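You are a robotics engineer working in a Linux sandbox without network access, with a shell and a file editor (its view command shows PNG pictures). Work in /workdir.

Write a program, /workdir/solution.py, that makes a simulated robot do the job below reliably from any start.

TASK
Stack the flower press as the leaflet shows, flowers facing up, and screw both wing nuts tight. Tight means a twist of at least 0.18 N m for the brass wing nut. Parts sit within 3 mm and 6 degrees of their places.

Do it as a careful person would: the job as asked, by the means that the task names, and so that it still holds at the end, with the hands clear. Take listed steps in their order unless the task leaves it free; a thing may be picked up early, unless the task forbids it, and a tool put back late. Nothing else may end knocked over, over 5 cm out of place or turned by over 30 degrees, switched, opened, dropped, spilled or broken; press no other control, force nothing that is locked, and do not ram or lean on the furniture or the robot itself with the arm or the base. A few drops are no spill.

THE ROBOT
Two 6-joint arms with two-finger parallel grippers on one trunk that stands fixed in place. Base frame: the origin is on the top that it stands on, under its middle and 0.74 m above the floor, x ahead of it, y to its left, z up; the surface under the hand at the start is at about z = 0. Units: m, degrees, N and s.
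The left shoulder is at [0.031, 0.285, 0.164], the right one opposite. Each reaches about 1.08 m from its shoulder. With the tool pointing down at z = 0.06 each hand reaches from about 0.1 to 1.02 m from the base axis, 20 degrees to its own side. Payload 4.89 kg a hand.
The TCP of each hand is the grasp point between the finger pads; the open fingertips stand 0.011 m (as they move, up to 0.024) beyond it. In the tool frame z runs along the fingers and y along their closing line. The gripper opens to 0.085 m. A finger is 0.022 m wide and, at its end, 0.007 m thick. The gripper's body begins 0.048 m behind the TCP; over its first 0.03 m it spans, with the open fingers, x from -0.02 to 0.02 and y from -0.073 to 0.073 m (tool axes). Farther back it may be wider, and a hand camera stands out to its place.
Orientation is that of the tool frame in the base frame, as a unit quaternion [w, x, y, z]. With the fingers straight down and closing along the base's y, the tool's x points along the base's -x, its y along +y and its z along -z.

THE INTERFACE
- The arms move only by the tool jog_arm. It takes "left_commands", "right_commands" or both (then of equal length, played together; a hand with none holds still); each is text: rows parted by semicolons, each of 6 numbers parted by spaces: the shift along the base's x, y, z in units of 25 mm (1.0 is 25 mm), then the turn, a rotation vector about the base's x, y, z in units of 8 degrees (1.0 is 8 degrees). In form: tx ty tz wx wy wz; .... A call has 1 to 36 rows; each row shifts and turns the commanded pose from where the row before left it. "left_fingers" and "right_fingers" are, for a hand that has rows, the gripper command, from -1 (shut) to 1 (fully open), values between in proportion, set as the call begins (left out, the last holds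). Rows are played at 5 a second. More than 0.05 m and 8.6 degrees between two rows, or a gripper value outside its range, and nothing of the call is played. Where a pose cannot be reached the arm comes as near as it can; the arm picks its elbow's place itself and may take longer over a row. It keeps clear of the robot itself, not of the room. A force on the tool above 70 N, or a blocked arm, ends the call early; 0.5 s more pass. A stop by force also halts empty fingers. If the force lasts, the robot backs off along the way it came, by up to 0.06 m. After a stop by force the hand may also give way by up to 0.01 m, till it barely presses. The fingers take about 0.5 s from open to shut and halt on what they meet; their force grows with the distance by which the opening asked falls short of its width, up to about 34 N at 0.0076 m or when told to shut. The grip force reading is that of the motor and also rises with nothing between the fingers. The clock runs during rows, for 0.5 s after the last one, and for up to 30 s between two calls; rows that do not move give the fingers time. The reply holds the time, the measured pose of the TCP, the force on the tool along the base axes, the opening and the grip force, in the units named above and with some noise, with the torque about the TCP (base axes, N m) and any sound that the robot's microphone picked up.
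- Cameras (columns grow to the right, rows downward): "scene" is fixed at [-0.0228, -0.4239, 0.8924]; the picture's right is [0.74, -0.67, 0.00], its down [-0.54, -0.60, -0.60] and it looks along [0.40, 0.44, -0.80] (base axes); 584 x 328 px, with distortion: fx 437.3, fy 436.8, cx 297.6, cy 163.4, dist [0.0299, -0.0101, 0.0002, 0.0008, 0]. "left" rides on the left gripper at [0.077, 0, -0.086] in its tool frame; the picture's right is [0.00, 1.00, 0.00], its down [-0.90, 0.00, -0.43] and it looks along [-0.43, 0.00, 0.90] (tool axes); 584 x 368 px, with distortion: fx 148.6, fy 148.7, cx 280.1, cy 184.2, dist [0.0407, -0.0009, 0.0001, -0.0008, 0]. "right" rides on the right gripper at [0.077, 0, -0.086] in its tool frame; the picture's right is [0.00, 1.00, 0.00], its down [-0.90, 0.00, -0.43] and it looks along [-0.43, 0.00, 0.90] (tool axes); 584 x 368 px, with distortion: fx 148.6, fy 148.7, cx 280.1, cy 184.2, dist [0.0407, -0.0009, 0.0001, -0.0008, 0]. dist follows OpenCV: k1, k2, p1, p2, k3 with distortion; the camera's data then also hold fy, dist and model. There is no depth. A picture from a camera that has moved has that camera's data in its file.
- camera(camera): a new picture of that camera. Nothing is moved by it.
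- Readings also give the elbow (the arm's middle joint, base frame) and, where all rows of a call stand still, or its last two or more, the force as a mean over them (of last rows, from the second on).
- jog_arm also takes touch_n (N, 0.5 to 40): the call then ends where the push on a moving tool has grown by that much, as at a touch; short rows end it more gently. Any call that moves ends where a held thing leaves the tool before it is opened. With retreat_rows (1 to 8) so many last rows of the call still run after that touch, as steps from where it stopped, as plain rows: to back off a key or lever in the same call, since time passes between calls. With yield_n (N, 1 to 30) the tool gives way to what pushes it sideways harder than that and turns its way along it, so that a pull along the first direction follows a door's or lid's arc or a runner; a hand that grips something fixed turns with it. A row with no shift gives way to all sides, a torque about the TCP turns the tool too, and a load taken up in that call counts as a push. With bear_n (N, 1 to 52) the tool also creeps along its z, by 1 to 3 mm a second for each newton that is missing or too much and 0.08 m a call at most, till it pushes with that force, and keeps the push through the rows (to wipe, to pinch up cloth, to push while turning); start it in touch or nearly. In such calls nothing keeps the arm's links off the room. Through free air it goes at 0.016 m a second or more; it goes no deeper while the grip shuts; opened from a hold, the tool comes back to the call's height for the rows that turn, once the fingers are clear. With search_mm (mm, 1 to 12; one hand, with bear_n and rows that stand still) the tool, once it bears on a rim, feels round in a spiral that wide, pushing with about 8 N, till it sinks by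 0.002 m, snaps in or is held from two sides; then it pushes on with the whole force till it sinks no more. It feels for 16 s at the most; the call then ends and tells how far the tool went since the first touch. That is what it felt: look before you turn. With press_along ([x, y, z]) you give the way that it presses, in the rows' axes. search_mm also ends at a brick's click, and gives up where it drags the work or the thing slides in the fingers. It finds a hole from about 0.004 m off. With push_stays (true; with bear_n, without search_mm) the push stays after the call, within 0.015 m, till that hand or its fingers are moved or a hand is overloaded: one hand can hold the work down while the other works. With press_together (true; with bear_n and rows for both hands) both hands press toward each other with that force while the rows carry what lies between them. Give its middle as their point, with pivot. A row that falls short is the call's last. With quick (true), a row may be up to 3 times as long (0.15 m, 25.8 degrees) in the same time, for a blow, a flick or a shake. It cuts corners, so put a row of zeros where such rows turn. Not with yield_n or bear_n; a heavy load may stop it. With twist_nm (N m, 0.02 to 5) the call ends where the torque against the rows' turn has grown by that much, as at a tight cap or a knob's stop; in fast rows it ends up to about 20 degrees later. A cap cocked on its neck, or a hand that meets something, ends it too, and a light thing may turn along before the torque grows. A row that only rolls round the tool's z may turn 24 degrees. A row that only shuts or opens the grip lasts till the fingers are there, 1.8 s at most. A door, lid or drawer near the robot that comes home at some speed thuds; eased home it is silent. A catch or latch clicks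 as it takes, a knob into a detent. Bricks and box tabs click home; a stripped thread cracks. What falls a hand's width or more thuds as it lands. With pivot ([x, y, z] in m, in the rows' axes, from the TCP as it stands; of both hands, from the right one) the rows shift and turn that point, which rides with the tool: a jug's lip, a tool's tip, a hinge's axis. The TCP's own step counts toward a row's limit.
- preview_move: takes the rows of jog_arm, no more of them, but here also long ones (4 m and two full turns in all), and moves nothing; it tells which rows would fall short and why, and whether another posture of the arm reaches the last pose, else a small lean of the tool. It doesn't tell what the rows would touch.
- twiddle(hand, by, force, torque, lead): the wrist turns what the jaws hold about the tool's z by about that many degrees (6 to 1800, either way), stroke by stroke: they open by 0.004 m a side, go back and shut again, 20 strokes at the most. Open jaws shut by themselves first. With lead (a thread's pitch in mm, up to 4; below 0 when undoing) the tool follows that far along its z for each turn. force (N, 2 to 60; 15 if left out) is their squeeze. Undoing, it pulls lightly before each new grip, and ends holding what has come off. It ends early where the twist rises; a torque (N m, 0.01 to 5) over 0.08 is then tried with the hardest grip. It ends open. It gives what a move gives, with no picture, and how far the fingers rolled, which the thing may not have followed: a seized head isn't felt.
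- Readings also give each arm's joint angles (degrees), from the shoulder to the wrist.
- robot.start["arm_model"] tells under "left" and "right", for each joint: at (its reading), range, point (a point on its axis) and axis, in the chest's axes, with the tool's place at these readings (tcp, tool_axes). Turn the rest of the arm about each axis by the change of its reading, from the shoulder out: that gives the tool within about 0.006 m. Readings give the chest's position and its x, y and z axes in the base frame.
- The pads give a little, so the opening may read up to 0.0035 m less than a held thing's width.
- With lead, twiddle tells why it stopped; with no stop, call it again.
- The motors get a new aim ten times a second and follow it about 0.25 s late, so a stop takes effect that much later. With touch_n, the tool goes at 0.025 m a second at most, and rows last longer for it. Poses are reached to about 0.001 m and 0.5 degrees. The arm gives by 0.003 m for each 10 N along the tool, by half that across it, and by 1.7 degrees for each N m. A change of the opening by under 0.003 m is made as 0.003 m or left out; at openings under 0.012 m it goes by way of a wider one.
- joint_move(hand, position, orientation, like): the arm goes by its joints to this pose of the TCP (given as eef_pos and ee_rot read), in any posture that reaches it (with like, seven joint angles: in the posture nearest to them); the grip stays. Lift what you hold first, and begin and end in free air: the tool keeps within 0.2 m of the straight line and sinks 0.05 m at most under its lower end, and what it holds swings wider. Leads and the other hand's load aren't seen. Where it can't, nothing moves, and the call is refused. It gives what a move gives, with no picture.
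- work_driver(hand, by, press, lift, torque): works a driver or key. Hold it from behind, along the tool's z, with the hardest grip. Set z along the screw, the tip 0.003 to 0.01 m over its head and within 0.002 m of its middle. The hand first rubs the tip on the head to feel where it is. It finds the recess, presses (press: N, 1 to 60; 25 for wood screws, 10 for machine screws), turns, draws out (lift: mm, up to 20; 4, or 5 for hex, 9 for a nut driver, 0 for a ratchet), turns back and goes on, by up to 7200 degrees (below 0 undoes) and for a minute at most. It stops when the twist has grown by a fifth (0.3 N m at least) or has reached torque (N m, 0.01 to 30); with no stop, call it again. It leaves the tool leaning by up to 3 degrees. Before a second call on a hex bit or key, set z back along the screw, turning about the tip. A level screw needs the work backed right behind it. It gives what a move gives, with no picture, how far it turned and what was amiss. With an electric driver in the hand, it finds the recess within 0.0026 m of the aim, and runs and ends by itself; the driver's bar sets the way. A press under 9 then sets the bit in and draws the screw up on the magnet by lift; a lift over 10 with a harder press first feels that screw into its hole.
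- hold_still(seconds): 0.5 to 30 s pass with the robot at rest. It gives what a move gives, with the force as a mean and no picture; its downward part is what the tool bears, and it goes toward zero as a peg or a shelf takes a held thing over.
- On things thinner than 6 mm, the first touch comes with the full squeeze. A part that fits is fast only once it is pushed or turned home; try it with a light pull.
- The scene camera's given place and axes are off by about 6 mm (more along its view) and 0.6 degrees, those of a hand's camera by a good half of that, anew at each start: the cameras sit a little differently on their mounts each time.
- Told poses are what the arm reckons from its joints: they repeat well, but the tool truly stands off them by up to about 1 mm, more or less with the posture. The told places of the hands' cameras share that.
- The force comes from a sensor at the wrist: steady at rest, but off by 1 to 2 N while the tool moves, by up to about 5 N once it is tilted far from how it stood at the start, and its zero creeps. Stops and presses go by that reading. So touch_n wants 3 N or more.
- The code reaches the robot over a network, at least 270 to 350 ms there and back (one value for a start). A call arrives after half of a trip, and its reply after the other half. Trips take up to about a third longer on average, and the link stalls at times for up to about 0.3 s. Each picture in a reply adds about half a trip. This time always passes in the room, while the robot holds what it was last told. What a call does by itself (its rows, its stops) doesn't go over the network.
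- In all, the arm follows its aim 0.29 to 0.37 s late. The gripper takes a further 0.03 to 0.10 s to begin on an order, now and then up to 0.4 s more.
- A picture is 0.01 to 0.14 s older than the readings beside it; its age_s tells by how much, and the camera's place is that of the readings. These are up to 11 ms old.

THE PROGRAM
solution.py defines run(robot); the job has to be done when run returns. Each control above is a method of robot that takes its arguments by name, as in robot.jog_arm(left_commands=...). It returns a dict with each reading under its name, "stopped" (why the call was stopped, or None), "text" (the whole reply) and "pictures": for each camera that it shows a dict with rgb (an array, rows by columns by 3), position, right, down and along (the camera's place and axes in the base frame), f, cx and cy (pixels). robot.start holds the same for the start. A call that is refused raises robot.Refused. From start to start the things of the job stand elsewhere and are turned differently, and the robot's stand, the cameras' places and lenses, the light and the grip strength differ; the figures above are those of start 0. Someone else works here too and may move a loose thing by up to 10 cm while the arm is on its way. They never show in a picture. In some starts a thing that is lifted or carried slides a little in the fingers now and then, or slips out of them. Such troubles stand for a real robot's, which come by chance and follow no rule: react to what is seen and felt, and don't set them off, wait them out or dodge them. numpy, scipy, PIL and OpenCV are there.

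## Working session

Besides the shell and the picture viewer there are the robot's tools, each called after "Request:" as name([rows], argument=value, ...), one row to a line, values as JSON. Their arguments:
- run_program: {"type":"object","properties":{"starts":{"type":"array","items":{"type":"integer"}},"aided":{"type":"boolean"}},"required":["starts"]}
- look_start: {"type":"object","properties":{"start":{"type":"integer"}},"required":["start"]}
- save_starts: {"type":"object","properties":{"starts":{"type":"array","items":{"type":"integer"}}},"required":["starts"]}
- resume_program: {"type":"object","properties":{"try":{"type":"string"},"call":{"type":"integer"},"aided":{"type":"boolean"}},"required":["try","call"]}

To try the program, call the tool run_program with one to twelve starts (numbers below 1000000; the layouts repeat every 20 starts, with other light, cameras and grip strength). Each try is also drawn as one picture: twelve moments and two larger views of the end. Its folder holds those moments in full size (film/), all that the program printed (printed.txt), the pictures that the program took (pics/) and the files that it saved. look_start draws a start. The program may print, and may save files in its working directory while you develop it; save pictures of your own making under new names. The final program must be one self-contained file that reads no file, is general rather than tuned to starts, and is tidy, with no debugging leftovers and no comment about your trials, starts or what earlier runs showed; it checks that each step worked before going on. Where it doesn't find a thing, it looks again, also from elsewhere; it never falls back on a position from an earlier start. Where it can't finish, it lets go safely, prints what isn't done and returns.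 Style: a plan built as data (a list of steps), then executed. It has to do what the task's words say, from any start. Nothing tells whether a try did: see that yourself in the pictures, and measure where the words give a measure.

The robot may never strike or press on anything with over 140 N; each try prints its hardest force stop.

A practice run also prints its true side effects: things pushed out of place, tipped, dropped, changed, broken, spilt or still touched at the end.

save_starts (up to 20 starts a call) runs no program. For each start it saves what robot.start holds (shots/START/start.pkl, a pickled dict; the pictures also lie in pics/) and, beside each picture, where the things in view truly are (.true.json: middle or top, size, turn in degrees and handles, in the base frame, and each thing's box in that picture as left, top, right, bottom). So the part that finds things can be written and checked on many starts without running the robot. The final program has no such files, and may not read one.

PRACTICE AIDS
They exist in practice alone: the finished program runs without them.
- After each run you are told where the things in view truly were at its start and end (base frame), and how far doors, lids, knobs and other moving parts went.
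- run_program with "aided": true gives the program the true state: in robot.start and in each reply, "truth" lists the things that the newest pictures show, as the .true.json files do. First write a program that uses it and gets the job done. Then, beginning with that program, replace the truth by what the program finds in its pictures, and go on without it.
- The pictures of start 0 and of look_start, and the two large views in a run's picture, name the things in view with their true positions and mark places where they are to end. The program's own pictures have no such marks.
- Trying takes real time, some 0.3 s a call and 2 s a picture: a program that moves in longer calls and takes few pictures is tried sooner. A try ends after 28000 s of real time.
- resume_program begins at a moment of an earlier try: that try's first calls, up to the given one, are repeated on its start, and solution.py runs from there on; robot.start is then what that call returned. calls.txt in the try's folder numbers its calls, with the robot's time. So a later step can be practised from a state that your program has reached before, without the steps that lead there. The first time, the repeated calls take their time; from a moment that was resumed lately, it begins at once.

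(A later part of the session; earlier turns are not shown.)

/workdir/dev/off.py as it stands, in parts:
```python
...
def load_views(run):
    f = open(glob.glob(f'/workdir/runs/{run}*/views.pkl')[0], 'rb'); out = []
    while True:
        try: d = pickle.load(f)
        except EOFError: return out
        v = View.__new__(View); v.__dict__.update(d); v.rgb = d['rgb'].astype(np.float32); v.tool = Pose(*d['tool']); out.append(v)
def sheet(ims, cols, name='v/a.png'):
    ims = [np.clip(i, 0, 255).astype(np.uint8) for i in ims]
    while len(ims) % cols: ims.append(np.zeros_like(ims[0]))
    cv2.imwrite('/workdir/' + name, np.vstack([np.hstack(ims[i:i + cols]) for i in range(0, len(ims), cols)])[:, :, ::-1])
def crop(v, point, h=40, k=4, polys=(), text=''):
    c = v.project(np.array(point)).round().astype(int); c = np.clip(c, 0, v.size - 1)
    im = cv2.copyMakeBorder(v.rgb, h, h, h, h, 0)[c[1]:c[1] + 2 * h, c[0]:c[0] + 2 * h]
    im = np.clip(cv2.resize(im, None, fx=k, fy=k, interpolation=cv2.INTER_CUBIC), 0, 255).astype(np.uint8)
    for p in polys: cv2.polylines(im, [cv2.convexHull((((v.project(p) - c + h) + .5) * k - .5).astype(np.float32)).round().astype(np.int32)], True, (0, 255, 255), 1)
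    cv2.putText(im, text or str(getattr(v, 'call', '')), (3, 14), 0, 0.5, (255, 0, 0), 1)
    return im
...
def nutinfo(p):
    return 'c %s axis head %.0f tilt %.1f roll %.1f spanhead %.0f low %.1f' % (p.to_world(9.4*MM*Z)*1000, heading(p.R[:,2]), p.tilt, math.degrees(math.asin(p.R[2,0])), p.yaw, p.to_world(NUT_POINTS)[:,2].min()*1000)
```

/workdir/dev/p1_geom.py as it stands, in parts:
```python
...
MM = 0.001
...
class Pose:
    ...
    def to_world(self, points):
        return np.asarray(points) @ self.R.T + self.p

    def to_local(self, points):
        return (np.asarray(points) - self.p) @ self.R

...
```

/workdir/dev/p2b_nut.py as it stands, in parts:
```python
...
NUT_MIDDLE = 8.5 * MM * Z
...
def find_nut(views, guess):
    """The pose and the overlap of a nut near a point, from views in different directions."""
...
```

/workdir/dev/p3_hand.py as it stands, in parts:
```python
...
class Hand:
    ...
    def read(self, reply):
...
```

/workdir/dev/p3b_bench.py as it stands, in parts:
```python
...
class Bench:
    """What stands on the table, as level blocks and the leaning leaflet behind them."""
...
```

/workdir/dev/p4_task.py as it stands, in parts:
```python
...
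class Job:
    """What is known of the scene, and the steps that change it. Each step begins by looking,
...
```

Request:
run_program(starts=[40,41,42,43,46,48,50,51,53,55,57,58], aided=true)

```text
start 40: the program ran to its end; ended at 1064 s after 579 calls; force stops 0; side effects: none; picture: runs/014_start40/film.png
truly, at the start (base frame, m): yellow blotter pad middle [0.22, -0.19, 0.025], turned -90.0 degrees; pink blotter pad middle [0.305, 0.27, 0.025], turned -90.0 degrees; blue blotter pad middle [0.305, -0.19, 0.025], turned -90.0 degrees; white cover pad middle [0.22, 0.27, 0.025], turned -90.0 degrees; flower press top middle [0.37, 0.04, 0.027], turned -90.0 degrees; brass wing nut middle [0.412, 0.2, 0.019], turned -132.0 degrees; brass wing nut middle [0.446, 0.119, 0.019], turned 101.0 degrees; flower press leaflet middle [0.595, 0.026, 0.133], turned -92.0 degrees; grey project board middle [0.32, 0.04, 0.011], turned -90.0 degrees; flower press base middle [0.265, 0.04, 0.045], turned -90.0 degrees
truly, at the end (base frame, m): yellow blotter pad middle [0.266, 0.04, 0.031], turned -91.0 degrees; pink blotter pad middle [0.265, 0.039, 0.039], turned -90.0 degrees; blue blotter pad middle [0.264, 0.039, 0.047], turned -91.0 degrees; white cover pad middle [0.265, 0.04, 0.055], turned -91.0 degrees; flower press top middle [0.265, 0.04, 0.065], turned -91.0 degrees; brass wing nut middle [0.264, -0.032, 0.08], turned -18.0 degrees; brass wing nut middle [0.266, 0.112, 0.08], turned 170.0 degrees; flower press base middle [0.265, 0.04, 0.045], turned -91.0 degrees; grey project board middle [0.32, 0.04, 0.011], turned -90.0 degrees; flower press leaflet middle [0.595, 0.026, 0.133], turned -92.0 degrees
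nut 1: 0.32 N m after 6.2 turns
nut 2: 0.31 N m after 6.2 turns
nut 2: 0.36 N m after 6.2 turns
nut 1: 0.31 N m after 6.2 turns
Done.

start 41: the program ran to its end; ended at 1022 s after 539 calls; force stops 0; side effects: none; picture: runs/014_start41/film.png
truly, at the start (base frame, m): yellow blotter pad middle [0.22, -0.14, 0.025], turned -90.0 degrees; pink blotter pad middle [0.305, 0.32, 0.025], turned -90.0 degrees; blue blotter pad middle [0.305, -0.14, 0.025], turned -90.0 degrees; white cover pad middle [0.22, 0.32, 0.025], turned -90.0 degrees; flower press top middle [0.37, 0.09, 0.027], turned -90.0 degrees; brass wing nut middle [0.46, 0.146, 0.019], turned 72.0 degrees; brass wing nut middle [0.483, 0.031, 0.01], turned -129.0 degrees; flower press leaflet middle [0.601, 0.09, 0.133], turned -90.0 degrees; grey project board middle [0.32, 0.09, 0.011], turned -90.0 degrees; flower press base middle [0.265, 0.09, 0.045], turned -90.0 degrees
truly, at the end (base frame, m): yellow blotter pad middle [0.266, 0.09, 0.031], turned -91.0 degrees; pink blotter pad middle [0.266, 0.09, 0.039], turned -91.0 degrees; blue blotter pad middle [0.265, 0.089, 0.047], turned -91.0 degrees; white cover pad middle [0.265, 0.09, 0.055], turned -91.0 degrees; flower press top middle [0.266, 0.089, 0.065], turned -90.0 degrees; brass wing nut middle [0.265, 0.018, 0.08], turned -8.0 degrees; brass wing nut middle [0.483, 0.031, 0.01], turned -129.0 degrees; flower press leaflet middle [0.601, 0.09, 0.133], turned -90.0 degrees; grey project board middle [0.32, 0.09, 0.011], turned -90.0 degrees; flower press base middle [0.265, 0.09, 0.045], turned -90.0 degrees
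nut 1: 0.35 N m after 6.1 turns
screw the second wing nut tight: there is no room for the fingers
screw the second wing nut tight: there is no room for the fingers
screw the second wing nut tight: there is no room for the fingers
screw the second wing nut tight: there is no room for the fingers
screw the second wing nut tight: there is no room for the fingers
Not done: screw the second wing nut tight; check the second wing nut; check the first wing nut; take the hand away

start 42: the program ran to its end; ended at 934 s after 494 calls; force stops 0; side effects: none; picture: runs/014_start42/film.png
truly, at the start (base frame, m): yellow blotter pad middle [0.27, -0.24, 0.025], turned -90.0 degrees; pink blotter pad middle [0.355, 0.22, 0.025], turned -90.0 degrees; blue blotter pad middle [0.355, -0.24, 0.025], turned -90.0 degrees; white cover pad middle [0.27, 0.22, 0.025], turned -90.0 degrees; flower press top middle [0.42, -0.01, 0.027], turned -90.0 degrees; brass wing nut middle [0.543, -0.132, 0.007], turned -97.0 degrees; brass wing nut middle [0.498, -0.101, 0.019], turned 108.0 degrees; flower press leaflet middle [0.651, -0.01, 0.133], turned -90.0 degrees; grey project board middle [0.37, -0.01, 0.011], turned -90.0 degrees; flower press base middle [0.315, -0.01, 0.045], turned -90.0 degrees
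truly, at the end (base frame, m): yellow blotter pad middle [0.315, -0.011, 0.031], turned -90.0 degrees; pink blotter pad middle [0.315, -0.011, 0.039], turned -90.0 degrees; blue blotter pad middle [0.315, -0.01, 0.047], turned -90.0 degrees; white cover pad middle [0.315, -0.011, 0.055], turned -90.0 degrees; flower press top middle [0.315, -0.011, 0.065], turned -90.0 degrees; brass wing nut middle [0.543, -0.132, 0.007], turned -97.0 degrees; brass wing nut middle [0.315, -0.082, 0.08], turned 164.0 degrees; flower press leaflet middle [0.651, -0.01, 0.133], turned -90.0 degrees; grey project board middle [0.37, -0.01, 0.011], turned -90.0 degrees; flower press base middle [0.315, -0.01, 0.045], turned -90.0 degrees
nut 1: 0.30 N m after 6.1 turns
screw the second wing nut tight: there is no room for the fingers
screw the second wing nut tight: there is no room for the fingers
screw the second wing nut tight: there is no room for the fingers
screw the second wing nut tight: there is no room for the fingers
screw the second wing nut tight: there is no room for the fingers
Not done: screw the second wing nut tight; check the second wing nut; check the first wing nut; take the hand away

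start 43: the program ran to its end; ended at 1126 s after 627 calls; force stops 0; side effects: none; picture: runs/014_start43/film.png
truly, at the start (base frame, m): yellow blotter pad middle [0.22, -0.14, 0.025], turned -90.0 degrees; pink blotter pad middle [0.305, 0.32, 0.025], turned -90.0 degrees; blue blotter pad middle [0.305, -0.14, 0.025], turned -90.0 degrees; flower press top middle [0.37, 0.09, 0.027], turned -90.0 degrees; brass wing nut middle [0.415, 0.213, 0.019], turned 130.0 degrees; brass wing nut middle [0.436, -0.039, 0.019], turned 1.0 degrees; flower press leaflet middle [0.582, 0.041, 0.133], turned -90.0 degrees; grey project board middle [0.32, 0.09, 0.011], turned -90.0 degrees; flower press base middle [0.265, 0.09, 0.045], turned -90.0 degrees
truly, at the end (base frame, m): yellow blotter pad middle [0.264, 0.09, 0.031], turned -91.0 degrees; pink blotter pad middle [0.264, 0.09, 0.039], turned -91.0 degrees; blue blotter pad middle [0.264, 0.091, 0.047], turned -91.0 degrees; white cover pad middle [0.264, 0.091, 0.055], turned -91.0 degrees; flower press top middle [0.264, 0.091, 0.065], turned -91.0 degrees; brass wing nut middle [0.264, 0.019, 0.08], turned -19.0 degrees; brass wing nut middle [0.266, 0.163, 0.08], turned -1.0 degrees; flower press base middle [0.265, 0.091, 0.045], turned -91.0 degrees; grey project board middle [0.32, 0.09, 0.011], turned -90.0 degrees; flower press leaflet middle [0.582, 0.041, 0.133], turned -90.0 degrees
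nut 1: 0.34 N m after 6.2 turns
nut 2: 0.36 N m after 6.1 turns
nut 2: 0.30 N m after 6.2 turns
nut 1: 0.30 N m after 6.2 turns
Done.

start 46: the program ran to its end; ended at 918 s after 491 calls; force stops 0; side effects: none; picture: runs/014_start46/film.png
truly, at the start (base frame, m): yellow blotter pad middle [0.22, -0.14, 0.025], turned -90.0 degrees; pink blotter pad middle [0.305, 0.32, 0.025], turned -90.0 degrees; blue blotter pad middle [0.305, -0.14, 0.025], turned -90.0 degrees; white cover pad middle [0.22, 0.32, 0.025], turned -90.0 degrees; flower press top middle [0.37, 0.09, 0.027], turned -90.0 degrees; brass wing nut middle [0.411, -0.046, 0.019], turned -76.0 degrees; brass wing nut middle [0.481, -0.094, 0.009], turned 15.0 degrees; flower press leaflet middle [0.601, 0.09, 0.133], turned -90.0 degrees; grey project board middle [0.32, 0.09, 0.011], turned -90.0 degrees; flower press base middle [0.265, 0.09, 0.045], turned -90.0 degrees
truly, at the end (base frame, m): yellow blotter pad middle [0.266, 0.09, 0.031], turned -90.0 degrees; pink blotter pad middle [0.266, 0.091, 0.039], turned -90.0 degrees; blue blotter pad middle [0.265, 0.091, 0.047], turned -90.0 degrees; white cover pad middle [0.265, 0.091, 0.055], turned -90.0 degrees; flower press top middle [0.265, 0.091, 0.065], turned -90.0 degrees; brass wing nut middle [0.264, 0.019, 0.08], turned -5.0 degrees; brass wing nut middle [0.483, -0.094, 0.008], turned 16.0 degrees; flower press leaflet middle [0.601, 0.09, 0.133], turned -90.0 degrees; grey project board middle [0.32, 0.09, 0.011], turned -90.0 degrees; flower press base middle [0.265, 0.091, 0.045], turned -91.0 degrees
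nut 1: 0.32 N m after 6.1 turns
screw the second wing nut tight: there is no room for the fingers
screw the second wing nut tight: there is no room for the fingers
screw the second wing nut tight: there is no room for the fingers
screw the second wing nut tight: there is no room for the fingers
screw the second wing nut tight: there is no room for the fingers
Not done: screw the second wing nut tight; check the second wing nut; check the first wing nut; take the hand away

start 48: the program ran to its end; ended at 1562 s after 863 calls; force stops 0; side effects: none; picture: runs/014_start48/film.png
truly, at the start (base frame, m): yellow blotter pad middle [0.22, -0.14, 0.025], turned -90.0 degrees; pink blotter pad middle [0.305, 0.32, 0.025], turned -90.0 degrees; blue blotter pad middle [0.305, -0.14, 0.025], turned -90.0 degrees; white cover pad middle [0.22, 0.32, 0.025], turned -90.0 degrees; flower press top middle [0.37, 0.09, 0.027], turned -90.0 degrees; brass wing nut middle [0.481, 0.254, 0.012], turned 139.0 degrees; brass wing nut middle [0.369, -0.046, 0.019], turned -115.0 degrees; flower press leaflet middle [0.601, 0.09, 0.133], turned -90.0 degrees
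truly, at the end (base frame, m): yellow blotter pad middle [0.264, 0.09, 0.031], turned -90.0 degrees; pink blotter pad middle [0.265, 0.09, 0.039], turned -90.0 degrees; blue blotter pad middle [0.265, 0.09, 0.047], turned -91.0 degrees; white cover pad middle [0.264, 0.091, 0.055], turned -91.0 degrees; flower press top middle [0.264, 0.09, 0.065], turned -90.0 degrees; brass wing nut middle [0.266, 0.162, 0.08], turned 178.0 degrees; brass wing nut middle [0.264, 0.018, 0.08], turned -5.0 degrees; flower press base middle [0.265, 0.09, 0.045], turned -91.0 degrees; grey project board middle [0.32, 0.09, 0.011], turned -90.0 degrees; flower press leaflet middle [0.601, 0.09, 0.133], turned -90.0 degrees
screw the first wing nut tight: the hand was stopped: stopped in row 7 (right hand): the held thing left the tool; the commanded pose is now the measured one
screw the first wing nut tight: the hand was stopped: stopped in row 7 (right hand): the held thing left the tool; the commanded pose is now the measured one
screw the first wing nut tight: the hand was stopped: stopped in row 6 (right hand): the held thing left the tool; the commanded pose is now the measured one
nut 1: 0.29 N m after 6.1 turns
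screw the second wing nut tight: the nut is not held as it should be
nut 2: 0.29 N m after 6.1 turns
nut 2: 0.30 N m after 6.2 turns
nut 1: 0.28 N m after 6.2 turns
Done.

start 50: the program ran to its end; ended at 1496 s after 800 calls; force stops 0; side effects: none; picture: runs/014_start50/film.png
truly, at the start (base frame, m): yellow blotter pad middle [0.27, -0.24, 0.025], turned -90.0 degrees; pink blotter pad middle [0.355, 0.22, 0.025], turned -90.0 degrees; blue blotter pad middle [0.355, -0.24, 0.025], turned -90.0 degrees; white cover pad middle [0.27, 0.22, 0.025], turned -90.0 degrees; flower press top middle [0.42, -0.01, 0.027], turned -90.0 degrees; brass wing nut middle [0.488, 0.048, 0.019], turned 22.0 degrees; brass wing nut middle [0.504, -0.192, 0.019], turned 11.0 degrees; flower press leaflet middle [0.651, -0.01, 0.133], turned -90.0 degrees; grey project board middle [0.37, -0.01, 0.011], turned -90.0 degrees; flower press base middle [0.315, -0.01, 0.045], turned -90.0 degrees
truly, at the end (base frame, m): yellow blotter pad middle [0.316, -0.009, 0.031], turned -90.0 degrees; pink blotter pad middle [0.316, -0.009, 0.039], turned -90.0 degrees; blue blotter pad middle [0.316, -0.01, 0.047], turned -90.0 degrees; white cover pad middle [0.316, -0.01, 0.055], turned -90.0 degrees; flower press top middle [0.315, -0.009, 0.065], turned -89.0 degrees; brass wing nut middle [0.491, 0.049, 0.018], turned 22.0 degrees; brass wing nut middle [0.391, -0.219, 0.017], turned 64.0 degrees; grey project board middle [0.37, -0.01, 0.011], turned -90.0 degrees; flower press base middle [0.315, -0.01, 0.045], turned -90.0 degrees; flower press leaflet middle [0.651, -0.01, 0.133], turned -90.0 degrees
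stack the pink pad: the hand was stopped: stopped in row 6 (right hand): the held thing left the tool; the commanded pose is now the measured one
screw the first wing nut tight: the hand was stopped: stopped in row 12 (right hand): the held thing left the tool; the commanded pose is now the measured one
screw the first wing nut tight: the hand was stopped: stopped in row 26 (right hand): the held thing left the tool; the commanded pose is now the measured one
screw the first wing nut tight: the hand was stopped: stopped in row 7 (right hand): the held thing left the tool; the commanded pose is now the measured one
screw the first wing nut tight: the nut does not go onto its bolt
screw the first wing nut tight: the hand was stopped: stopped in row 6 (right hand): the held thing left the tool; the commanded pose is now the measured one
Not done: screw the first wing nut tight; screw the second wing nut tight; check the second wing nut; check the first wing nut; take the hand away

start 51: the program ran to its end; ended at 1073 s after 607 calls; force stops 0; side effects: none; picture: runs/014_start51/film.png
truly, at the start (base frame, m): yellow blotter pad middle [0.22, -0.14, 0.025], turned -90.0 degrees; pink blotter pad middle [0.305, 0.32, 0.025], turned -90.0 degrees; blue blotter pad middle [0.305, -0.14, 0.025], turned -90.0 degrees; white cover pad middle [0.22, 0.32, 0.025], turned -90.0 degrees; flower press top middle [0.37, 0.09, 0.027], turned -90.0 degrees; brass wing nut middle [0.456, 0.006, 0.019], turned -92.0 degrees; brass wing nut middle [0.451, -0.07, 0.019], turned -141.0 degrees; flower press leaflet middle [0.601, 0.09, 0.133], turned -90.0 degrees; grey project board middle [0.32, 0.09, 0.011], turned -90.0 degrees; flower press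 base middle [0.265, 0.09, 0.045], turned -90.0 degrees
truly, at the end (base frame, m): yellow blotter pad middle [0.266, 0.091, 0.031], turned -91.0 degrees; pink blotter pad middle [0.266, 0.091, 0.039], turned -91.0 degrees; blue blotter pad middle [0.265, 0.091, 0.047], turned -91.0 degrees; white cover pad middle [0.266, 0.092, 0.055], turned -91.0 degrees; flower press top middle [0.264, 0.091, 0.065], turned -91.0 degrees; brass wing nut middle [0.266, 0.163, 0.08], turned -3.0 degrees; brass wing nut middle [0.264, 0.019, 0.08], turned 168.0 degrees; flower press base middle [0.265, 0.091, 0.045], turned -91.0 degrees; grey project board middle [0.32, 0.09, 0.011], turned -90.0 degrees; flower press leaflet middle [0.601, 0.09, 0.133], turned -90.0 degrees
nut 1: 0.29 N m after 6.1 turns
nut 2: 0.28 N m after 6.1 turns
nut 2: 0.31 N m after 6.2 turns
nut 1: 0.33 N m after 6.2 turns
Done.

start 53: the program ran to its end; ended at 1115 s after 609 calls; force stops 0; side effects: none; picture: runs/014_start53/film.png
truly, at the start (base frame, m): yellow blotter pad middle [0.22, -0.14, 0.025], turned -90.0 degrees; pink blotter pad middle [0.305, 0.32, 0.025], turned -90.0 degrees; blue blotter pad middle [0.305, -0.14, 0.025], turned -90.0 degrees; white cover pad middle [0.22, 0.32, 0.025], turned -90.0 degrees; flower press top middle [0.37, 0.09, 0.027], turned -90.0 degrees; brass wing nut middle [0.406, 0.298, 0.019], turned 54.0 degrees; brass wing nut middle [0.431, -0.117, 0.019], turned 124.0 degrees; flower press leaflet middle [0.6, 0.046, 0.133], turned -91.0 degrees; grey project board middle [0.32, 0.09, 0.011], turned -90.0 degrees; flower press base middle [0.265, 0.09, 0.045], turned -90.0 degrees
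truly, at the end (base frame, m): yellow blotter pad middle [0.265, 0.09, 0.031], turned -91.0 degrees; pink blotter pad middle [0.265, 0.09, 0.039], turned -91.0 degrees; blue blotter pad middle [0.265, 0.09, 0.047], turned -91.0 degrees; white cover pad middle [0.265, 0.09, 0.055], turned -91.0 degrees; flower press top middle [0.265, 0.09, 0.065], turned -92.0 degrees; brass wing nut middle [0.264, 0.018, 0.08], turned 169.0 degrees; brass wing nut middle [0.266, 0.162, 0.08], turned -172.0 degrees; flower press base middle [0.265, 0.09, 0.045], turned -91.0 degrees; grey project board middle [0.32, 0.09, 0.011], turned -90.0 degrees; flower press leaflet middle [0.6, 0.046, 0.133], turned -91.0 degrees
nut 1: 0.32 N m after 6.1 turns
nut 2: 0.32 N m after 6.2 turns
nut 2: 0.32 N m after 6.2 turns
nut 1: 0.36 N m after 6.2 turns
Done.

start 55: the program ran to its end; ended at 1237 s after 722 calls; force stops 0; side effects: none; picture: runs/014_start55/film.png
truly, at the start (base frame, m): yellow blotter pad middle [0.27, -0.14, 0.025], turned -90.0 degrees; pink blotter pad middle [0.355, 0.32, 0.025], turned -90.0 degrees; blue blotter pad middle [0.355, -0.14, 0.025], turned -90.0 degrees; white cover pad middle [0.27, 0.32, 0.025], turned -90.0 degrees; flower press top middle [0.42, 0.09, 0.027], turned -90.0 degrees; brass wing nut middle [0.511, 0.271, 0.019], turned 72.0 degrees; brass wing nut middle [0.511, 0.003, 0.019], turned 117.0 degrees; flower press leaflet middle [0.646, 0.134, 0.133], turned -90.0 degrees; grey project board middle [0.37, 0.09, 0.011], turned -90.0 degrees; flower press base middle [0.315, 0.09, 0.045], turned -90.0 degrees
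truly, at the end (base frame, m): yellow blotter pad middle [0.316, 0.089, 0.031], turned -90.0 degrees; pink blotter pad middle [0.315, 0.089, 0.039], turned -91.0 degrees; blue blotter pad middle [0.315, 0.089, 0.047], turned -90.0 degrees; white cover pad middle [0.316, 0.089, 0.055], turned -90.0 degrees; flower press top middle [0.315, 0.09, 0.065], turned -91.0 degrees; brass wing nut middle [0.316, 0.162, 0.08], turned -12.0 degrees; brass wing nut middle [0.314, 0.018, 0.08], turned 167.0 degrees; flower press base middle [0.315, 0.09, 0.045], turned -91.0 degrees; grey project board middle [0.37, 0.09, 0.011], turned -90.0 degrees; flower press leaflet middle [0.646, 0.134, 0.133], turned -90.0 degrees
screw the first wing nut tight: the hand cannot reach its aim
let go safely: the hand cannot reach its aim
nut 1: 0.32 N m after 6.1 turns
screw the second wing nut tight: the hand cannot reach its aim
let go safely: the hand cannot reach its aim
nut 2: 0.31 N m after 6.1 turns
nut 2: 0.31 N m after 6.2 turns
nut 1: 0.30 N m after 6.2 turns
Done.

start 57: the program ran to its end; ended at 1086 s after 588 calls; force stops 0; side effects: none; picture: runs/014_start57/film.png
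truly, at the start (base frame, m): yellow blotter pad middle [0.27, -0.19, 0.025], turned -90.0 degrees; pink blotter pad middle [0.355, 0.27, 0.025], turned -90.0 degrees; blue blotter pad middle [0.355, -0.19, 0.025], turned -90.0 degrees; white cover pad middle [0.27, 0.27, 0.025], turned -90.0 degrees; flower press top middle [0.42, 0.04, 0.027], turned -90.0 degrees; brass wing nut middle [0.463, 0.229, 0.019], turned 171.0 degrees; brass wing nut middle [0.51, -0.03, 0.019], turned -91.0 degrees; flower press leaflet middle [0.64, 0.039, 0.133], turned -89.0 degrees; grey project board middle [0.37, 0.04, 0.011], turned -90.0 degrees; flower press base middle [0.315, 0.04, 0.045], turned -90.0 degrees
truly, at the end (base frame, m): yellow blotter pad middle [0.316, 0.041, 0.031], turned -91.0 degrees; pink blotter pad middle [0.315, 0.041, 0.039], turned -91.0 degrees; blue blotter pad middle [0.316, 0.041, 0.047], turned -90.0 degrees; white cover pad middle [0.316, 0.04, 0.055], turned -91.0 degrees; flower press top middle [0.315, 0.039, 0.065], turned -90.0 degrees; brass wing nut middle [0.314, -0.032, 0.08], turned 162.0 degrees; brass wing nut middle [0.316, 0.112, 0.08], turned 169.0 degrees; flower press base middle [0.315, 0.04, 0.045], turned -91.0 degrees; grey project board middle [0.37, 0.04, 0.011], turned -90.0 degrees; flower press leaflet middle [0.64, 0.039, 0.133], turned -89.0 degrees
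nut 1: 0.30 N m after 6.1 turns
nut 2: 0.33 N m after 6.2 turns
nut 2: 0.35 N m after 6.2 turns
nut 1: 0.30 N m after 6.2 turns
Done.

start 58: the program ran to its end; ended at 1176 s after 645 calls; force stops 0; side effects: none; picture: runs/014_start58/film.png
truly, at the start (base frame, m): yellow blotter pad middle [0.22, -0.14, 0.025], turned -90.0 degrees; pink blotter pad middle [0.305, 0.32, 0.025], turned -90.0 degrees; blue blotter pad middle [0.305, -0.14, 0.025], turned -90.0 degrees; white cover pad middle [0.22, 0.32, 0.025], turned -90.0 degrees; flower press top middle [0.37, 0.09, 0.027], turned -90.0 degrees; brass wing nut middle [0.425, 0.041, 0.019], turned 147.0 degrees; brass wing nut middle [0.469, -0.082, 0.019], turned 121.0 degrees; flower press leaflet middle [0.601, 0.09, 0.133], turned -90.0 degrees; grey project board middle [0.32, 0.09, 0.011], turned -90.0 degrees; flower press base middle [0.265, 0.09, 0.045], turned -90.0 degrees
truly, at the end (base frame, m): yellow blotter pad middle [0.264, 0.092, 0.031], turned -91.0 degrees; pink blotter pad middle [0.264, 0.092, 0.039], turned -90.0 degrees; blue blotter pad middle [0.264, 0.092, 0.047], turned -91.0 degrees; white cover pad middle [0.265, 0.092, 0.055], turned -91.0 degrees; flower press top middle [0.266, 0.092, 0.065], turned -91.0 degrees; brass wing nut middle [0.264, 0.019, 0.08], turned -10.0 degrees; brass wing nut middle [0.266, 0.163, 0.08], turned 175.0 degrees; flower press base middle [0.265, 0.091, 0.045], turned -91.0 degrees; grey project board middle [0.32, 0.09, 0.011], turned -90.0 degrees; flower press leaflet middle [0.601, 0.09, 0.133], turned -90.0 degrees
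stack the pink pad: the hand was stopped: stopped in row 5 (right hand): the held thing left the tool; the commanded pose is now the measured one
nut 1: 0.30 N m after 6.1 turns
nut 2: 0.28 N m after 6.1 turns
nut 2: 0.35 N m after 6.2 turns
nut 1: 0.30 N m after 6.2 turns
Done.
```

```bash
cd /workdir
cat > dev/lg.sh <<'E'
#!/bin/bash
# lg.sh RUN PATTERN : compact log lines
grep -E "$2" /workdir/runs/$1*/dev_log.txt | sed -E 's/(\.[0-9]{4})[0-9]+/\1/g; s/; the commanded pose is now the measured one//; s/stopped in row/row/; s/ \(right hand\)//' | cut -c1-${3:-200}
E
chmod +x dev/lg.sh
for s in 41 42 46; do echo == $s; dev/lg.sh 014_start$s "leaflet \[| nut c" | sed -n '1p;$p' ; dev/lg.sh 014_start$s " nut c" | tail -3 | head -1; done; echo == 50; dev/lg.sh 014_start50 "STEP|TROUBLE| nut c|grasp|took|in hand|set down|sight|held|TEXT|bolt \[" 215 | awk '/STEP stack the pink/{p=1} /STEP stack the blue/{p=0} /STEP screw/{p=1} p'
```

```text
== 41
#48 leaflet [0.0340 0.0000 0.0000] -1.961 0.8754
#536 nut c [483.1  31.   11. ] axis head 146 tilt 2.0 roll 0.2 span 51 low 1.3 0.7652 (((0.265 0.018 0.08) -8 0) ((0.483 0.031 0.01) -129 0))
#498 nut c [483.2  31.3  10.6] axis head 143 tilt 2.0 roll 0.1 span 51 low 1.0 0.7668 (((0.265 0.018 0.08) -8 0) ((0.483 0.031 0.01) -129 0))
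== 42
#48 leaflet [0.0280 0.0000 0.0000] 3.982 0.9409
#491 nut c [ 543.3 -132.4    7.5] axis head -9 tilt 94.3 roll 17.5 span -97 low 0.1 0.7927 (((0.543 -0.132 0.007) -97 90) ((0.315 -0.082 0.08) 164 0))
#453 nut c [ 543.5 -132.3    6.8] axis head -8 tilt 94.2 roll 16.4 span -97 low -0.6 0.7905 (((0.543 -0.132 0.007) -97 90) ((0.315 -0.082 0.08) 164 0))
== 46
#48 leaflet [0.0340 0.0000 0.0000] -0.8883 0.878
#488 nut c [483.  -94.7   8.5] axis head -73 tilt 88.4 roll 21.8 span -164 low 0.6 0.7479 (((0.264 0.019 0.08) -5 0) ((0.483 -0.094 0.008) 16 85))
#450 nut c [482.7 -94.3   8.4] axis head -73 tilt 87.6 roll 23.3 span -164 low 0.2 0.7579 (((0.264 0.019 0.08) -5 0) ((0.483 -0.094 0.008) 16 85))
== 50
#81 STEP stack the pink pad 158.7
#88 sight pink pad P([0.3551 0.2201 0.0281] yaw 90.0 tilt 0.3) 1
#101    took 0.052 0.0521 False [-0.0480 0.9696 0.0215] [-0.8000 0.7000 0.4000]
#102   STOP jog_arm row 6: the held thing left the tool
#102 TROUBLE stack the pink pad the hand was stopped: row 6: the held thing left the tool
#105 STEP stack the pink pad 196.7
#112 sight pink pad P([0.3548 0.2204 0.0288] yaw 90.2 tilt 0.3) 1
#125    took 0.052 0.0521 False [0.0272 0.1438 -0.2785] [-0.4000 0.2000 0.4000]
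#128 held [0.4080 0.1385 1.61] [-0.9550 -0.5429 -0.1125] 0.9167 0.0521
#225 STEP screw the first wing nut tight 391
#250 nut c [ 501.6 -192.8   19.5] axis head -81 tilt 87.4 roll 19.0 span 10 low 11.7 0.8005 (((0.491 0.048 0.018) 22 90) ((0.501 -0.193 0.018) 11 90))
#250 grasp 0.0346 ([0.0108 -0.0690 0.0000] 98.93) [0.5010 -0.1971 0.0361] True
#261    took 0.0346 0.034 True [-0.0657 -0.5696 0.7491] [-3.80 0.4000 10.60]
#262   STOP jog_arm row 12: the held thing left the tool
#262   TEXT jog_arm heard: thud
#262 TROUBLE screw the first wing nut tight the hand was stopped: row 12: the held thing left the tool
#265 STEP screw the first wing nut tight 470.6
#299 nut c [396.5 -93.8  16.9] axis head -50 tilt 121.2 roll 1.2 span 39 low 10.3 0.7892 (((0.491 0.048 0.018) 22 90) ((0.396 -0.094 0.017) -140 120))
#299 grasp 0.0346 ([0.0000 -0.0000 0.0000] -50.92) [0.3987 -0.0965 0.0343] True
#310    took 0.0346 0.0344 True [-0.7973 0.4933 -0.0523] [-3.80 -1.50 11.40]
#311   STOP jog_arm row 26: the held thing left the tool
#311   TEXT jog_arm heard: thud
#311 TROUBLE screw the first wing nut tight the hand was stopped: row 26: the held thing left the tool
#314 STEP screw the first wing nut tight 565.5
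#330 nut c [ 420.1 -124.1   16.3] axis head 105 tilt 119.0 roll 3.9 span -168 low 9.3 0.8044 (((0.491 0.048 0.018) 22 90) ((0.42 -0.125 0.017) 13 120))
#330 grasp 0.0346 ([-0.0150 0.0682 0.0000] 102.4) [0.4205 -0.1204 0.0361] True
#341    took 0.0346 0.0344 True [0.3779 -1.53 0.1949] [1.30 0.2000 4.90]
#345 in hand [0.9397 0.9437 -0.2620] [3.60 1.96 5.06] 0.7982 0.0344 (((0.491 0.048 0.018) 22 90) ((0.426 -0.229 0.029) 69 91))
#346 set down True [0.3789 0.2035 2.39] 0.0344 [-0.4000 1.20 0.0000]
#358 nut c [ 421.8 -227.6   17.2] axis head 158 tilt 122.9 roll -0.2 span -112 low 10.7 0.8029 (((0.491 0.048 0.018) 22 90) ((0.422 -0.228 0.017) 68 120))
#358 grasp 0.0346 ([0.0000 -0.0000 0.0000] -22.06) [0.4186 -0.2263 0.0344] True
#367    took 0.0346 0.0344 True [-0.5318 0.0592 0.1771] [-2.60 -0.4000 8.80]
#371 in hand [-0.1701 0.0513 -0.1264] [0.7261 -3.31 1.15] 0.8775 0.0344 (((0.491 0.048 0.018) 22 90) ((0.425 -0.228 0.03) 83 88))
#372 set down True [0.3066 0.7138 2.51] 0.0344 [-0.9000 1.20 -0.1000]
#384 nut c [ 420.5 -227.4   17.3] axis head 172 tilt 121.2 roll -1.0 span -98 low 10.8 0.7793 (((0.491 0.048 0.018) 22 90) ((0.421 -0.227 0.017) 83 120))
#384 grasp 0.0346 ([0.0000 -0.0000 0.0000] -7.861) [0.4170 -0.2269 0.0344] True
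#395    took 0.0346 0.0344 True [0.2879 0.6422 -0.0483] [-3.80 -1.10 12.20]
#399 in hand [-0.1265 0.1011 -0.1283] [-0.5106 -3.96 2.22] 0.854 0.0344 (((0.491 0.048 0.018) 22 90) ((0.425 -0.231 0.03) 95 88))
#400 set down True [-0.0832 0.3786 2.00] 0.0344 [-0.9000 1.50 -0.2000]
#412 nut c [ 420.  -230.6   16.9] axis head -177 tilt 120.3 roll 1.7 span -88 low 10.3 0.7957 (((0.491 0.048 0.018) 22 90) ((0.42 -0.231 0.017) 93 120))
#412 grasp 0.0346 ([0.0000 -0.0000 0.0000] 2.137) [0.4164 -0.2308 0.0343] True
#423    took 0.0346 0.0344 True [0.0236 0.2965 0.0294] [-4.00 -0.7000 12.10]
#427 in hand [2.84 -0.0243 1.68] [-1.09 -2.12 1.61] 0.8754 0.0344 (((0.491 0.048 0.018) 22 90) ((0.422 -0.23 0.029) 91 88))
#428 set down True [-0.2378 -0.0340 2.17] 0.0344 [-0.4000 1.10 0.1000]
#440 nut c [ 416.4 -230.1   16.9] axis head -180 tilt 121.2 roll -0.1 span 90 low 10.6 0.7893 (((0.491 0.048 0.018) 22 90) ((0.417 -0.23 0.017) 91 120))
#440 grasp 0.0346 ([0.0000 -0.0000 0.0000] 0.3302) [0.4129 -0.2301 0.0344] True
#451    took 0.0346 0.0344 True [-0.4377 0.3308 -0.0191] [-1.00 -0.2000 5.90]
#455 in hand [-0.7941 0.1848 -0.5096] [-0.5545 -3.08 0.0201] 0.8664 0.0344 (((0.491 0.048 0.018) 22 90) ((0.426 -0.23 0.031) 90 89))
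#456 set down True [0.4662 -0.0989 1.99] 0.0344 [-0.8000 1.00 -0.1000]
#468 nut c [ 419.1 -229.4   17.4] axis head 180 tilt 120.8 roll 1.0 span -91 low 10.9 0.7944 (((0.491 0.048 0.018) 22 90) ((0.419 -0.229 0.017) 90 120))
#468 grasp 0.0346 ([0.0000 -0.0000 0.0000] -1.071) [0.4156 -0.2294 0.0344] True
#479    took 0.0346 0.0344 True [0.4125 0.0660 0.0515] [-1.10 -0.1000 6.20]
#480   STOP jog_arm row 7: the held thing left the tool
#480   TEXT jog_arm heard: thud
#480 TROUBLE screw the first wing nut tight the hand was stopped: row 7: the held thing left the tool
#483 STEP screw the first wing nut tight 885.2
#499 nut c [ 428.1 -230.8   17.4] axis head 178 tilt 123.7 roll 0.3 span -92 low 10.7 0.7956 (((0.491 0.048 0.018) 22 90) ((0.428 -0.231 0.017) 89 120))
#499 grasp 0.0346 ([0.0000 -0.0000 0.0000] -2.143) [0.4247 -0.2307 0.0344] True
#508    took 0.0346 0.0344 True [-0.3323 0.1661 0.1711] [-6.40 -1.90 16.30]
#512 in hand [-0.4580 0.1515 -0.3126] [0.2270 -1.29 -0.2136] 0.8642 0.0344 (((0.491 0.048 0.018) 22 90) ((0.425 -0.229 0.03) 89 87))
#513 set down True [0.1874 0.4654 2.52] 0.0344 [-0.7000 1.10 -0.2000]
#525 nut c [ 420.3 -229.    17.1] axis head 178 tilt 121.9 roll 0.5 span -92 low 10.6 0.7905 (((0.491 0.048 0.018) 22 90) ((0.42 -0.229 0.017) 89 120))
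#525 grasp 0.0346 ([0.0000 -0.0000 0.0000] -2.047) [0.4168 -0.2289 0.0344] True
#536    took 0.0346 0.0344 True [-0.0936 0.2738 0.1692] [-5.50 -2.00 15.20]
#540 in hand [-0.2690 0.0983 -0.1916] [0.0187 -3.53 0.9355] 0.8799 0.0344 (((0.491 0.048 0.018) 22 90) ((0.425 -0.229 0.03) 87 87))
#541 set down True [0.4385 -0.2640 2.32] 0.0344 [-0.1000 1.50 0.1000]
#553 nut c [ 420.2 -229.3   17.1] axis head 174 tilt 122.8 roll 0.7 span 85 low 10.5 0.8013 (((0.491 0.048 0.018) 22 90) ((0.421 -0.229 0.017) 85 120))
#553 grasp 0.0346 ([0.0000 -0.0000 0.0000] 174.9) [0.4168 -0.2289 0.0344] True
#564    took 0.0346 0.0344 True [-0.5908 -0.0743 0.1608] [-0.3000 -0.2000 3.60]
#568 in hand [0.3460 0.0927 -0.1039] [1.33 -0.5648 0.1280] 0.7894 0.0344 (((0.491 0.048 0.018) 22 90) ((0.426 -0.228 0.03) 85 88))
#569 set down True [0.5364 0.9076 2.30] 0.0344 [-0.5000 1.10 0.2000]
#581 nut c [ 421.2 -227.8   17.1] axis head 174 tilt 122.3 roll -0.1 span 84 low 10.6 0.7774 (((0.491 0.048 0.018) 22 90) ((0.421 -0.228 0.017) 85 120))
#581 grasp 0.0346 ([0.0000 -0.0000 0.0000] 174.1) [0.4177 -0.2274 0.0344] True
#590    took 0.0346 0.0344 True [-0.3463 0.6267 0.0789] [-2.50 -1.30 9.50]
#594 in hand [-0.1206 -0.0986 0.0616] [0.7966 0.1030 -1.79] 0.7855 0.0344 (((0.491 0.048 0.018) 22 90) ((0.426 -0.229 0.031) 86 88))
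#595 set down True [0.6127 0.1835 2.12] 0.0344 [-0.3000 0.6000 0.5000]
#607 nut c [ 421.2 -228.4   17.2] axis head 177 tilt 120.3 roll 0.3 span -94 low 11.0 0.7931 (((0.491 0.048 0.018) 22 90) ((0.421 -0.228 0.017) 87 120))
#607 grasp 0.0346 ([0.0000 -0.0000 0.0000] -3.557) [0.4176 -0.2282 0.0344] True
#618    took 0.0346 0.0344 True [-0.7155 0.9069 0.0732] [0.0000 0.6000 3.90]
#622 in hand [-0.9478 0.1886 -0.5791] [-0.4009 -3.02 0.5000] 0.8624 0.0344 (((0.491 0.048 0.018) 22 90) ((0.425 -0.229 0.03) 87 90))
#623 set down True [0.4280 -0.2208 2.16] 0.0344 [-0.9000 0.7000 0.1000]
#635 nut c [ 421.7 -228.9   17.2] axis head 178 tilt 122.3 roll -0.4 span 88 low 10.7 0.7823 (((0.491 0.048 0.018) 22 90) ((0.422 -0.229 0.017) 88 120))
#635 grasp 0.0346 ([0.0000 -0.0000 0.0000] 177.5) [0.4183 -0.2288 0.0344] True
#646    took 0.0346 0.0344 True [-0.5750 -0.1273 0.2712] [0.5000 0.4000 3.20]
#650 in hand [0.4692 0.3685 -0.1676] [0.9730 -3.65 0.9962] 0.7559 0.0344 (((0.491 0.048 0.018) 22 90) ((0.425 -0.228 0.029) 71 87))
#651 set down True [0.6548 -0.1331 2.21] 0.0344 [-0.7000 0.2000 0.3000]
#654 TROUBLE screw the first wing nut tight the nut does not go onto its bolt
#657 STEP screw the first wing nut tight 1227
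#673 nut c [ 421.2 -227.    17.2] axis head 159 tilt 121.6 roll 0.3 span -111 low 10.8 0.7924 (((0.491 0.048 0.018) 22 90) ((0.421 -0.227 0.017) 70 120))
#673 grasp 0.0346 ([0.0000 -0.0000 0.0000] -20.87) [0.4179 -0.2258 0.0344] True
#684    took 0.0346 0.0344 True [0.8429 0.5494 0.1739] [-3.00 0.4000 9.70]
#688 in hand [-0.5644 0.2052 -0.3619] [1.71 -4.69 1.22] 0.8553 0.0344 (((0.491 0.048 0.018) 22 90) ((0.426 -0.229 0.031) 84 88))
#689 set down True [0.2849 0.5072 1.73] 0.0344 [-0.7000 1.30 0.3000]
#701 nut c [ 421.1 -228.2   16.9] axis head 175 tilt 121.7 roll 1.0 span -96 low 10.3 0.7904 (((0.491 0.048 0.018) 22 90) ((0.421 -0.228 0.017) 85 120))
#701 grasp 0.0346 ([0.0000 -0.0000 0.0000] -5.751) [0.4176 -0.2279 0.0344] True
#712    took 0.0346 0.0344 True [-0.0656 -0.0211 0.0516] [-1.90 0.3000 8.80]
#716 in hand [-0.2582 0.1158 -0.1781] [-0.4117 -4.16 0.4083] 0.8717 0.0344 (((0.491 0.048 0.018) 22 90) ((0.425 -0.229 0.031) 85 88))
#717 set down True [0.5414 -0.1232 2.19] 0.0344 [-0.4000 1.40 0.0000]
#729 nut c [ 420.9 -229.    17.3] axis head 174 tilt 122.6 roll 0.4 span -96 low 10.8 0.7838 (((0.491 0.048 0.018) 22 90) ((0.421 -0.229 0.017) 85 120))
#729 grasp 0.0346 ([0.0000 -0.0000 0.0000] -6.029) [0.4175 -0.2286 0.0344] True
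#740    took 0.0346 0.0344 True [-0.7657 0.6040 -0.0282] [-2.00 -0.9000 7.80]
#744 in hand [1.15 -0.0585 0.7198] [0.0555 -2.50 1.02] 0.8758 0.0344 (((0.491 0.049 0.018) 22 90) ((0.424 -0.229 0.03) 84 86))
#745 set down True [-0.0091 -0.2151 2.74] 0.0344 [-0.8000 1.20 -0.1000]
#757 nut c [ 418.3 -228.8   17. ] axis head 174 tilt 122.0 roll 0.8 span -97 low 10.4 0.79 (((0.491 0.049 0.018) 22 90) ((0.418 -0.229 0.017) 84 120))
#757 grasp 0.0346 ([0.0000 -0.0000 0.0000] -6.646) [0.4148 -0.2284 0.0344] True
#768    took 0.0346 0.0344 True [-0.4826 0.6832 0.2601] [-2.40 0.1000 9.70]
#772 in hand [-0.2925 0.1348 -0.1838] [-0.6518 -2.42 0.3079] 0.8715 0.0344 (((0.491 0.049 0.018) 22 90) ((0.426 -0.229 0.03) 84 88))
#773 set down True [0.1762 -0.2858 2.99] 0.0344 [-0.6000 0.8000 -0.1000]
#785 nut c [ 420.5 -228.8   16.8] axis head 173 tilt 121.2 roll -1.0 span 82 low 10.3 0.7928 (((0.491 0.049 0.018) 22 90) ((0.421 -0.229 0.017) 83 120))
#785 grasp 0.0346 ([0.0000 -0.0000 0.0000] 172.5) [0.4170 -0.2284 0.0344] True
#796    took 0.0346 0.0344 True [0.1523 -0.1765 0.0533] [-2.20 -0.9000 8.50]
#797   STOP jog_arm row 6: the held thing left the tool
#797 TROUBLE screw the first wing nut tight the hand was stopped: row 6: the held thing left the tool
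```

```bash
cd /workdir
cat >> dev/off.py <<'E'
def load_job(run, step, nth=0):
    class R0: start=pickle.load(open('/workdir/shots/0/start.pkl','rb'))
    def _bench(d):
        b = Bench.__new__(Bench); b.__dict__.update(d); return b
    r=[l.rstrip('\n').split('\t') for l in open(glob.glob(f'/workdir/runs/{run}*/states.txt')[0]) if step in l.split('\t')[1]][nth]
    j=Job(R0); j.hand.mount[:]=eval(r[2]); j.__dict__.update(eval(r[3],globals(),{'_bench':_bench})); return j
E
cat > /tmp/a.py <<'E'
exec(open('/workdir/dev/off.py').read())
ims=[]; out={}
for s in (41,42,46,48):
    V=[v for v in load_views('014_start%d'%s) if 'sight_nut' in v.by]
    j=load_job('014_start%d'%s,'second wing',-1 if s!=48 else 0)
    tr=[t for t in V[-1].truth if 'nut' in t['name']]
    g=np.array({41:(.483,.031,.01),42:(.543,-.132,.007),46:(.483,-.094,.008),48:(.481,.254,.012)}[s])
    V=[v for v in V if np.linalg.norm(v.tool.p[:2]-g[:2])<0.06][:3]
    nut,ov=find_nut(V,g); out[s]=(nut.p,nut.R)
    B=j.bench; print(s,nutinfo(nut),'edge',B.edge.to_local(nut.to_world(NUT_MIDDLE))/MM,'leaf',B.leaflet.to_local(nut.to_world(NUT_MIDDLE))/MM, 'board',B.board.p,B.board.yaw)
    y=B.edge.to_local(nut.p)[1]; yl=B.leaflet.to_local(nut.p)[1]
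    lines=[B.edge.to_world([[0,y-.04,.011],[0,y+.04,.011]]),B.leaflet.to_world([[0,yl-.04,0],[0,yl+.04,0]])]
    ims+=[crop(v,nut.to_world(NUT_MIDDLE),60,3,lines,str(s)) for v in V]
pickle.dump(out,open('dev/offnuts.pkl','wb'))
sheet(ims,3)
E
python3 /tmp/a.py
```

```text
41 c [482.99  31.39  10.92] axis head 104 tilt 4.5 roll -2.7 spanhead 50 low 1.0 edge [ 13.12 -59.24  10.02] leaf [-18.8  -59.93  10.02] board [0.32 0.09 0.01] 0.03874398207029935
42 c [ 543.04 -132.4     7.29] axis head -8 tilt 92.3 roll -16.4 spanhead 83 low -0.1 edge [  22.14 -122.12    7.33] leaf [ -14.37 -121.41    7.33] board [ 0.37 -0.01  0.01] -0.01765225703428421
46 c [482.65 -94.43   8.85] axis head -74 tilt 89.2 roll 23.0 spanhead -164 low 0.6 edge [  12.25 -184.35    8.84] leaf [ -18.53 -184.7     8.84] board [0.32 0.09 0.01] 0.11167699348418561
48 c [482.   254.03  12.27] axis head -25 tilt 23.4 roll 22.6 spanhead 139 low 0.7 edge [ 10.85 164.7   11.44] leaf [-26.02 164.27  11.44] board [0.32 0.09 0.01] -0.1227935442877333
```

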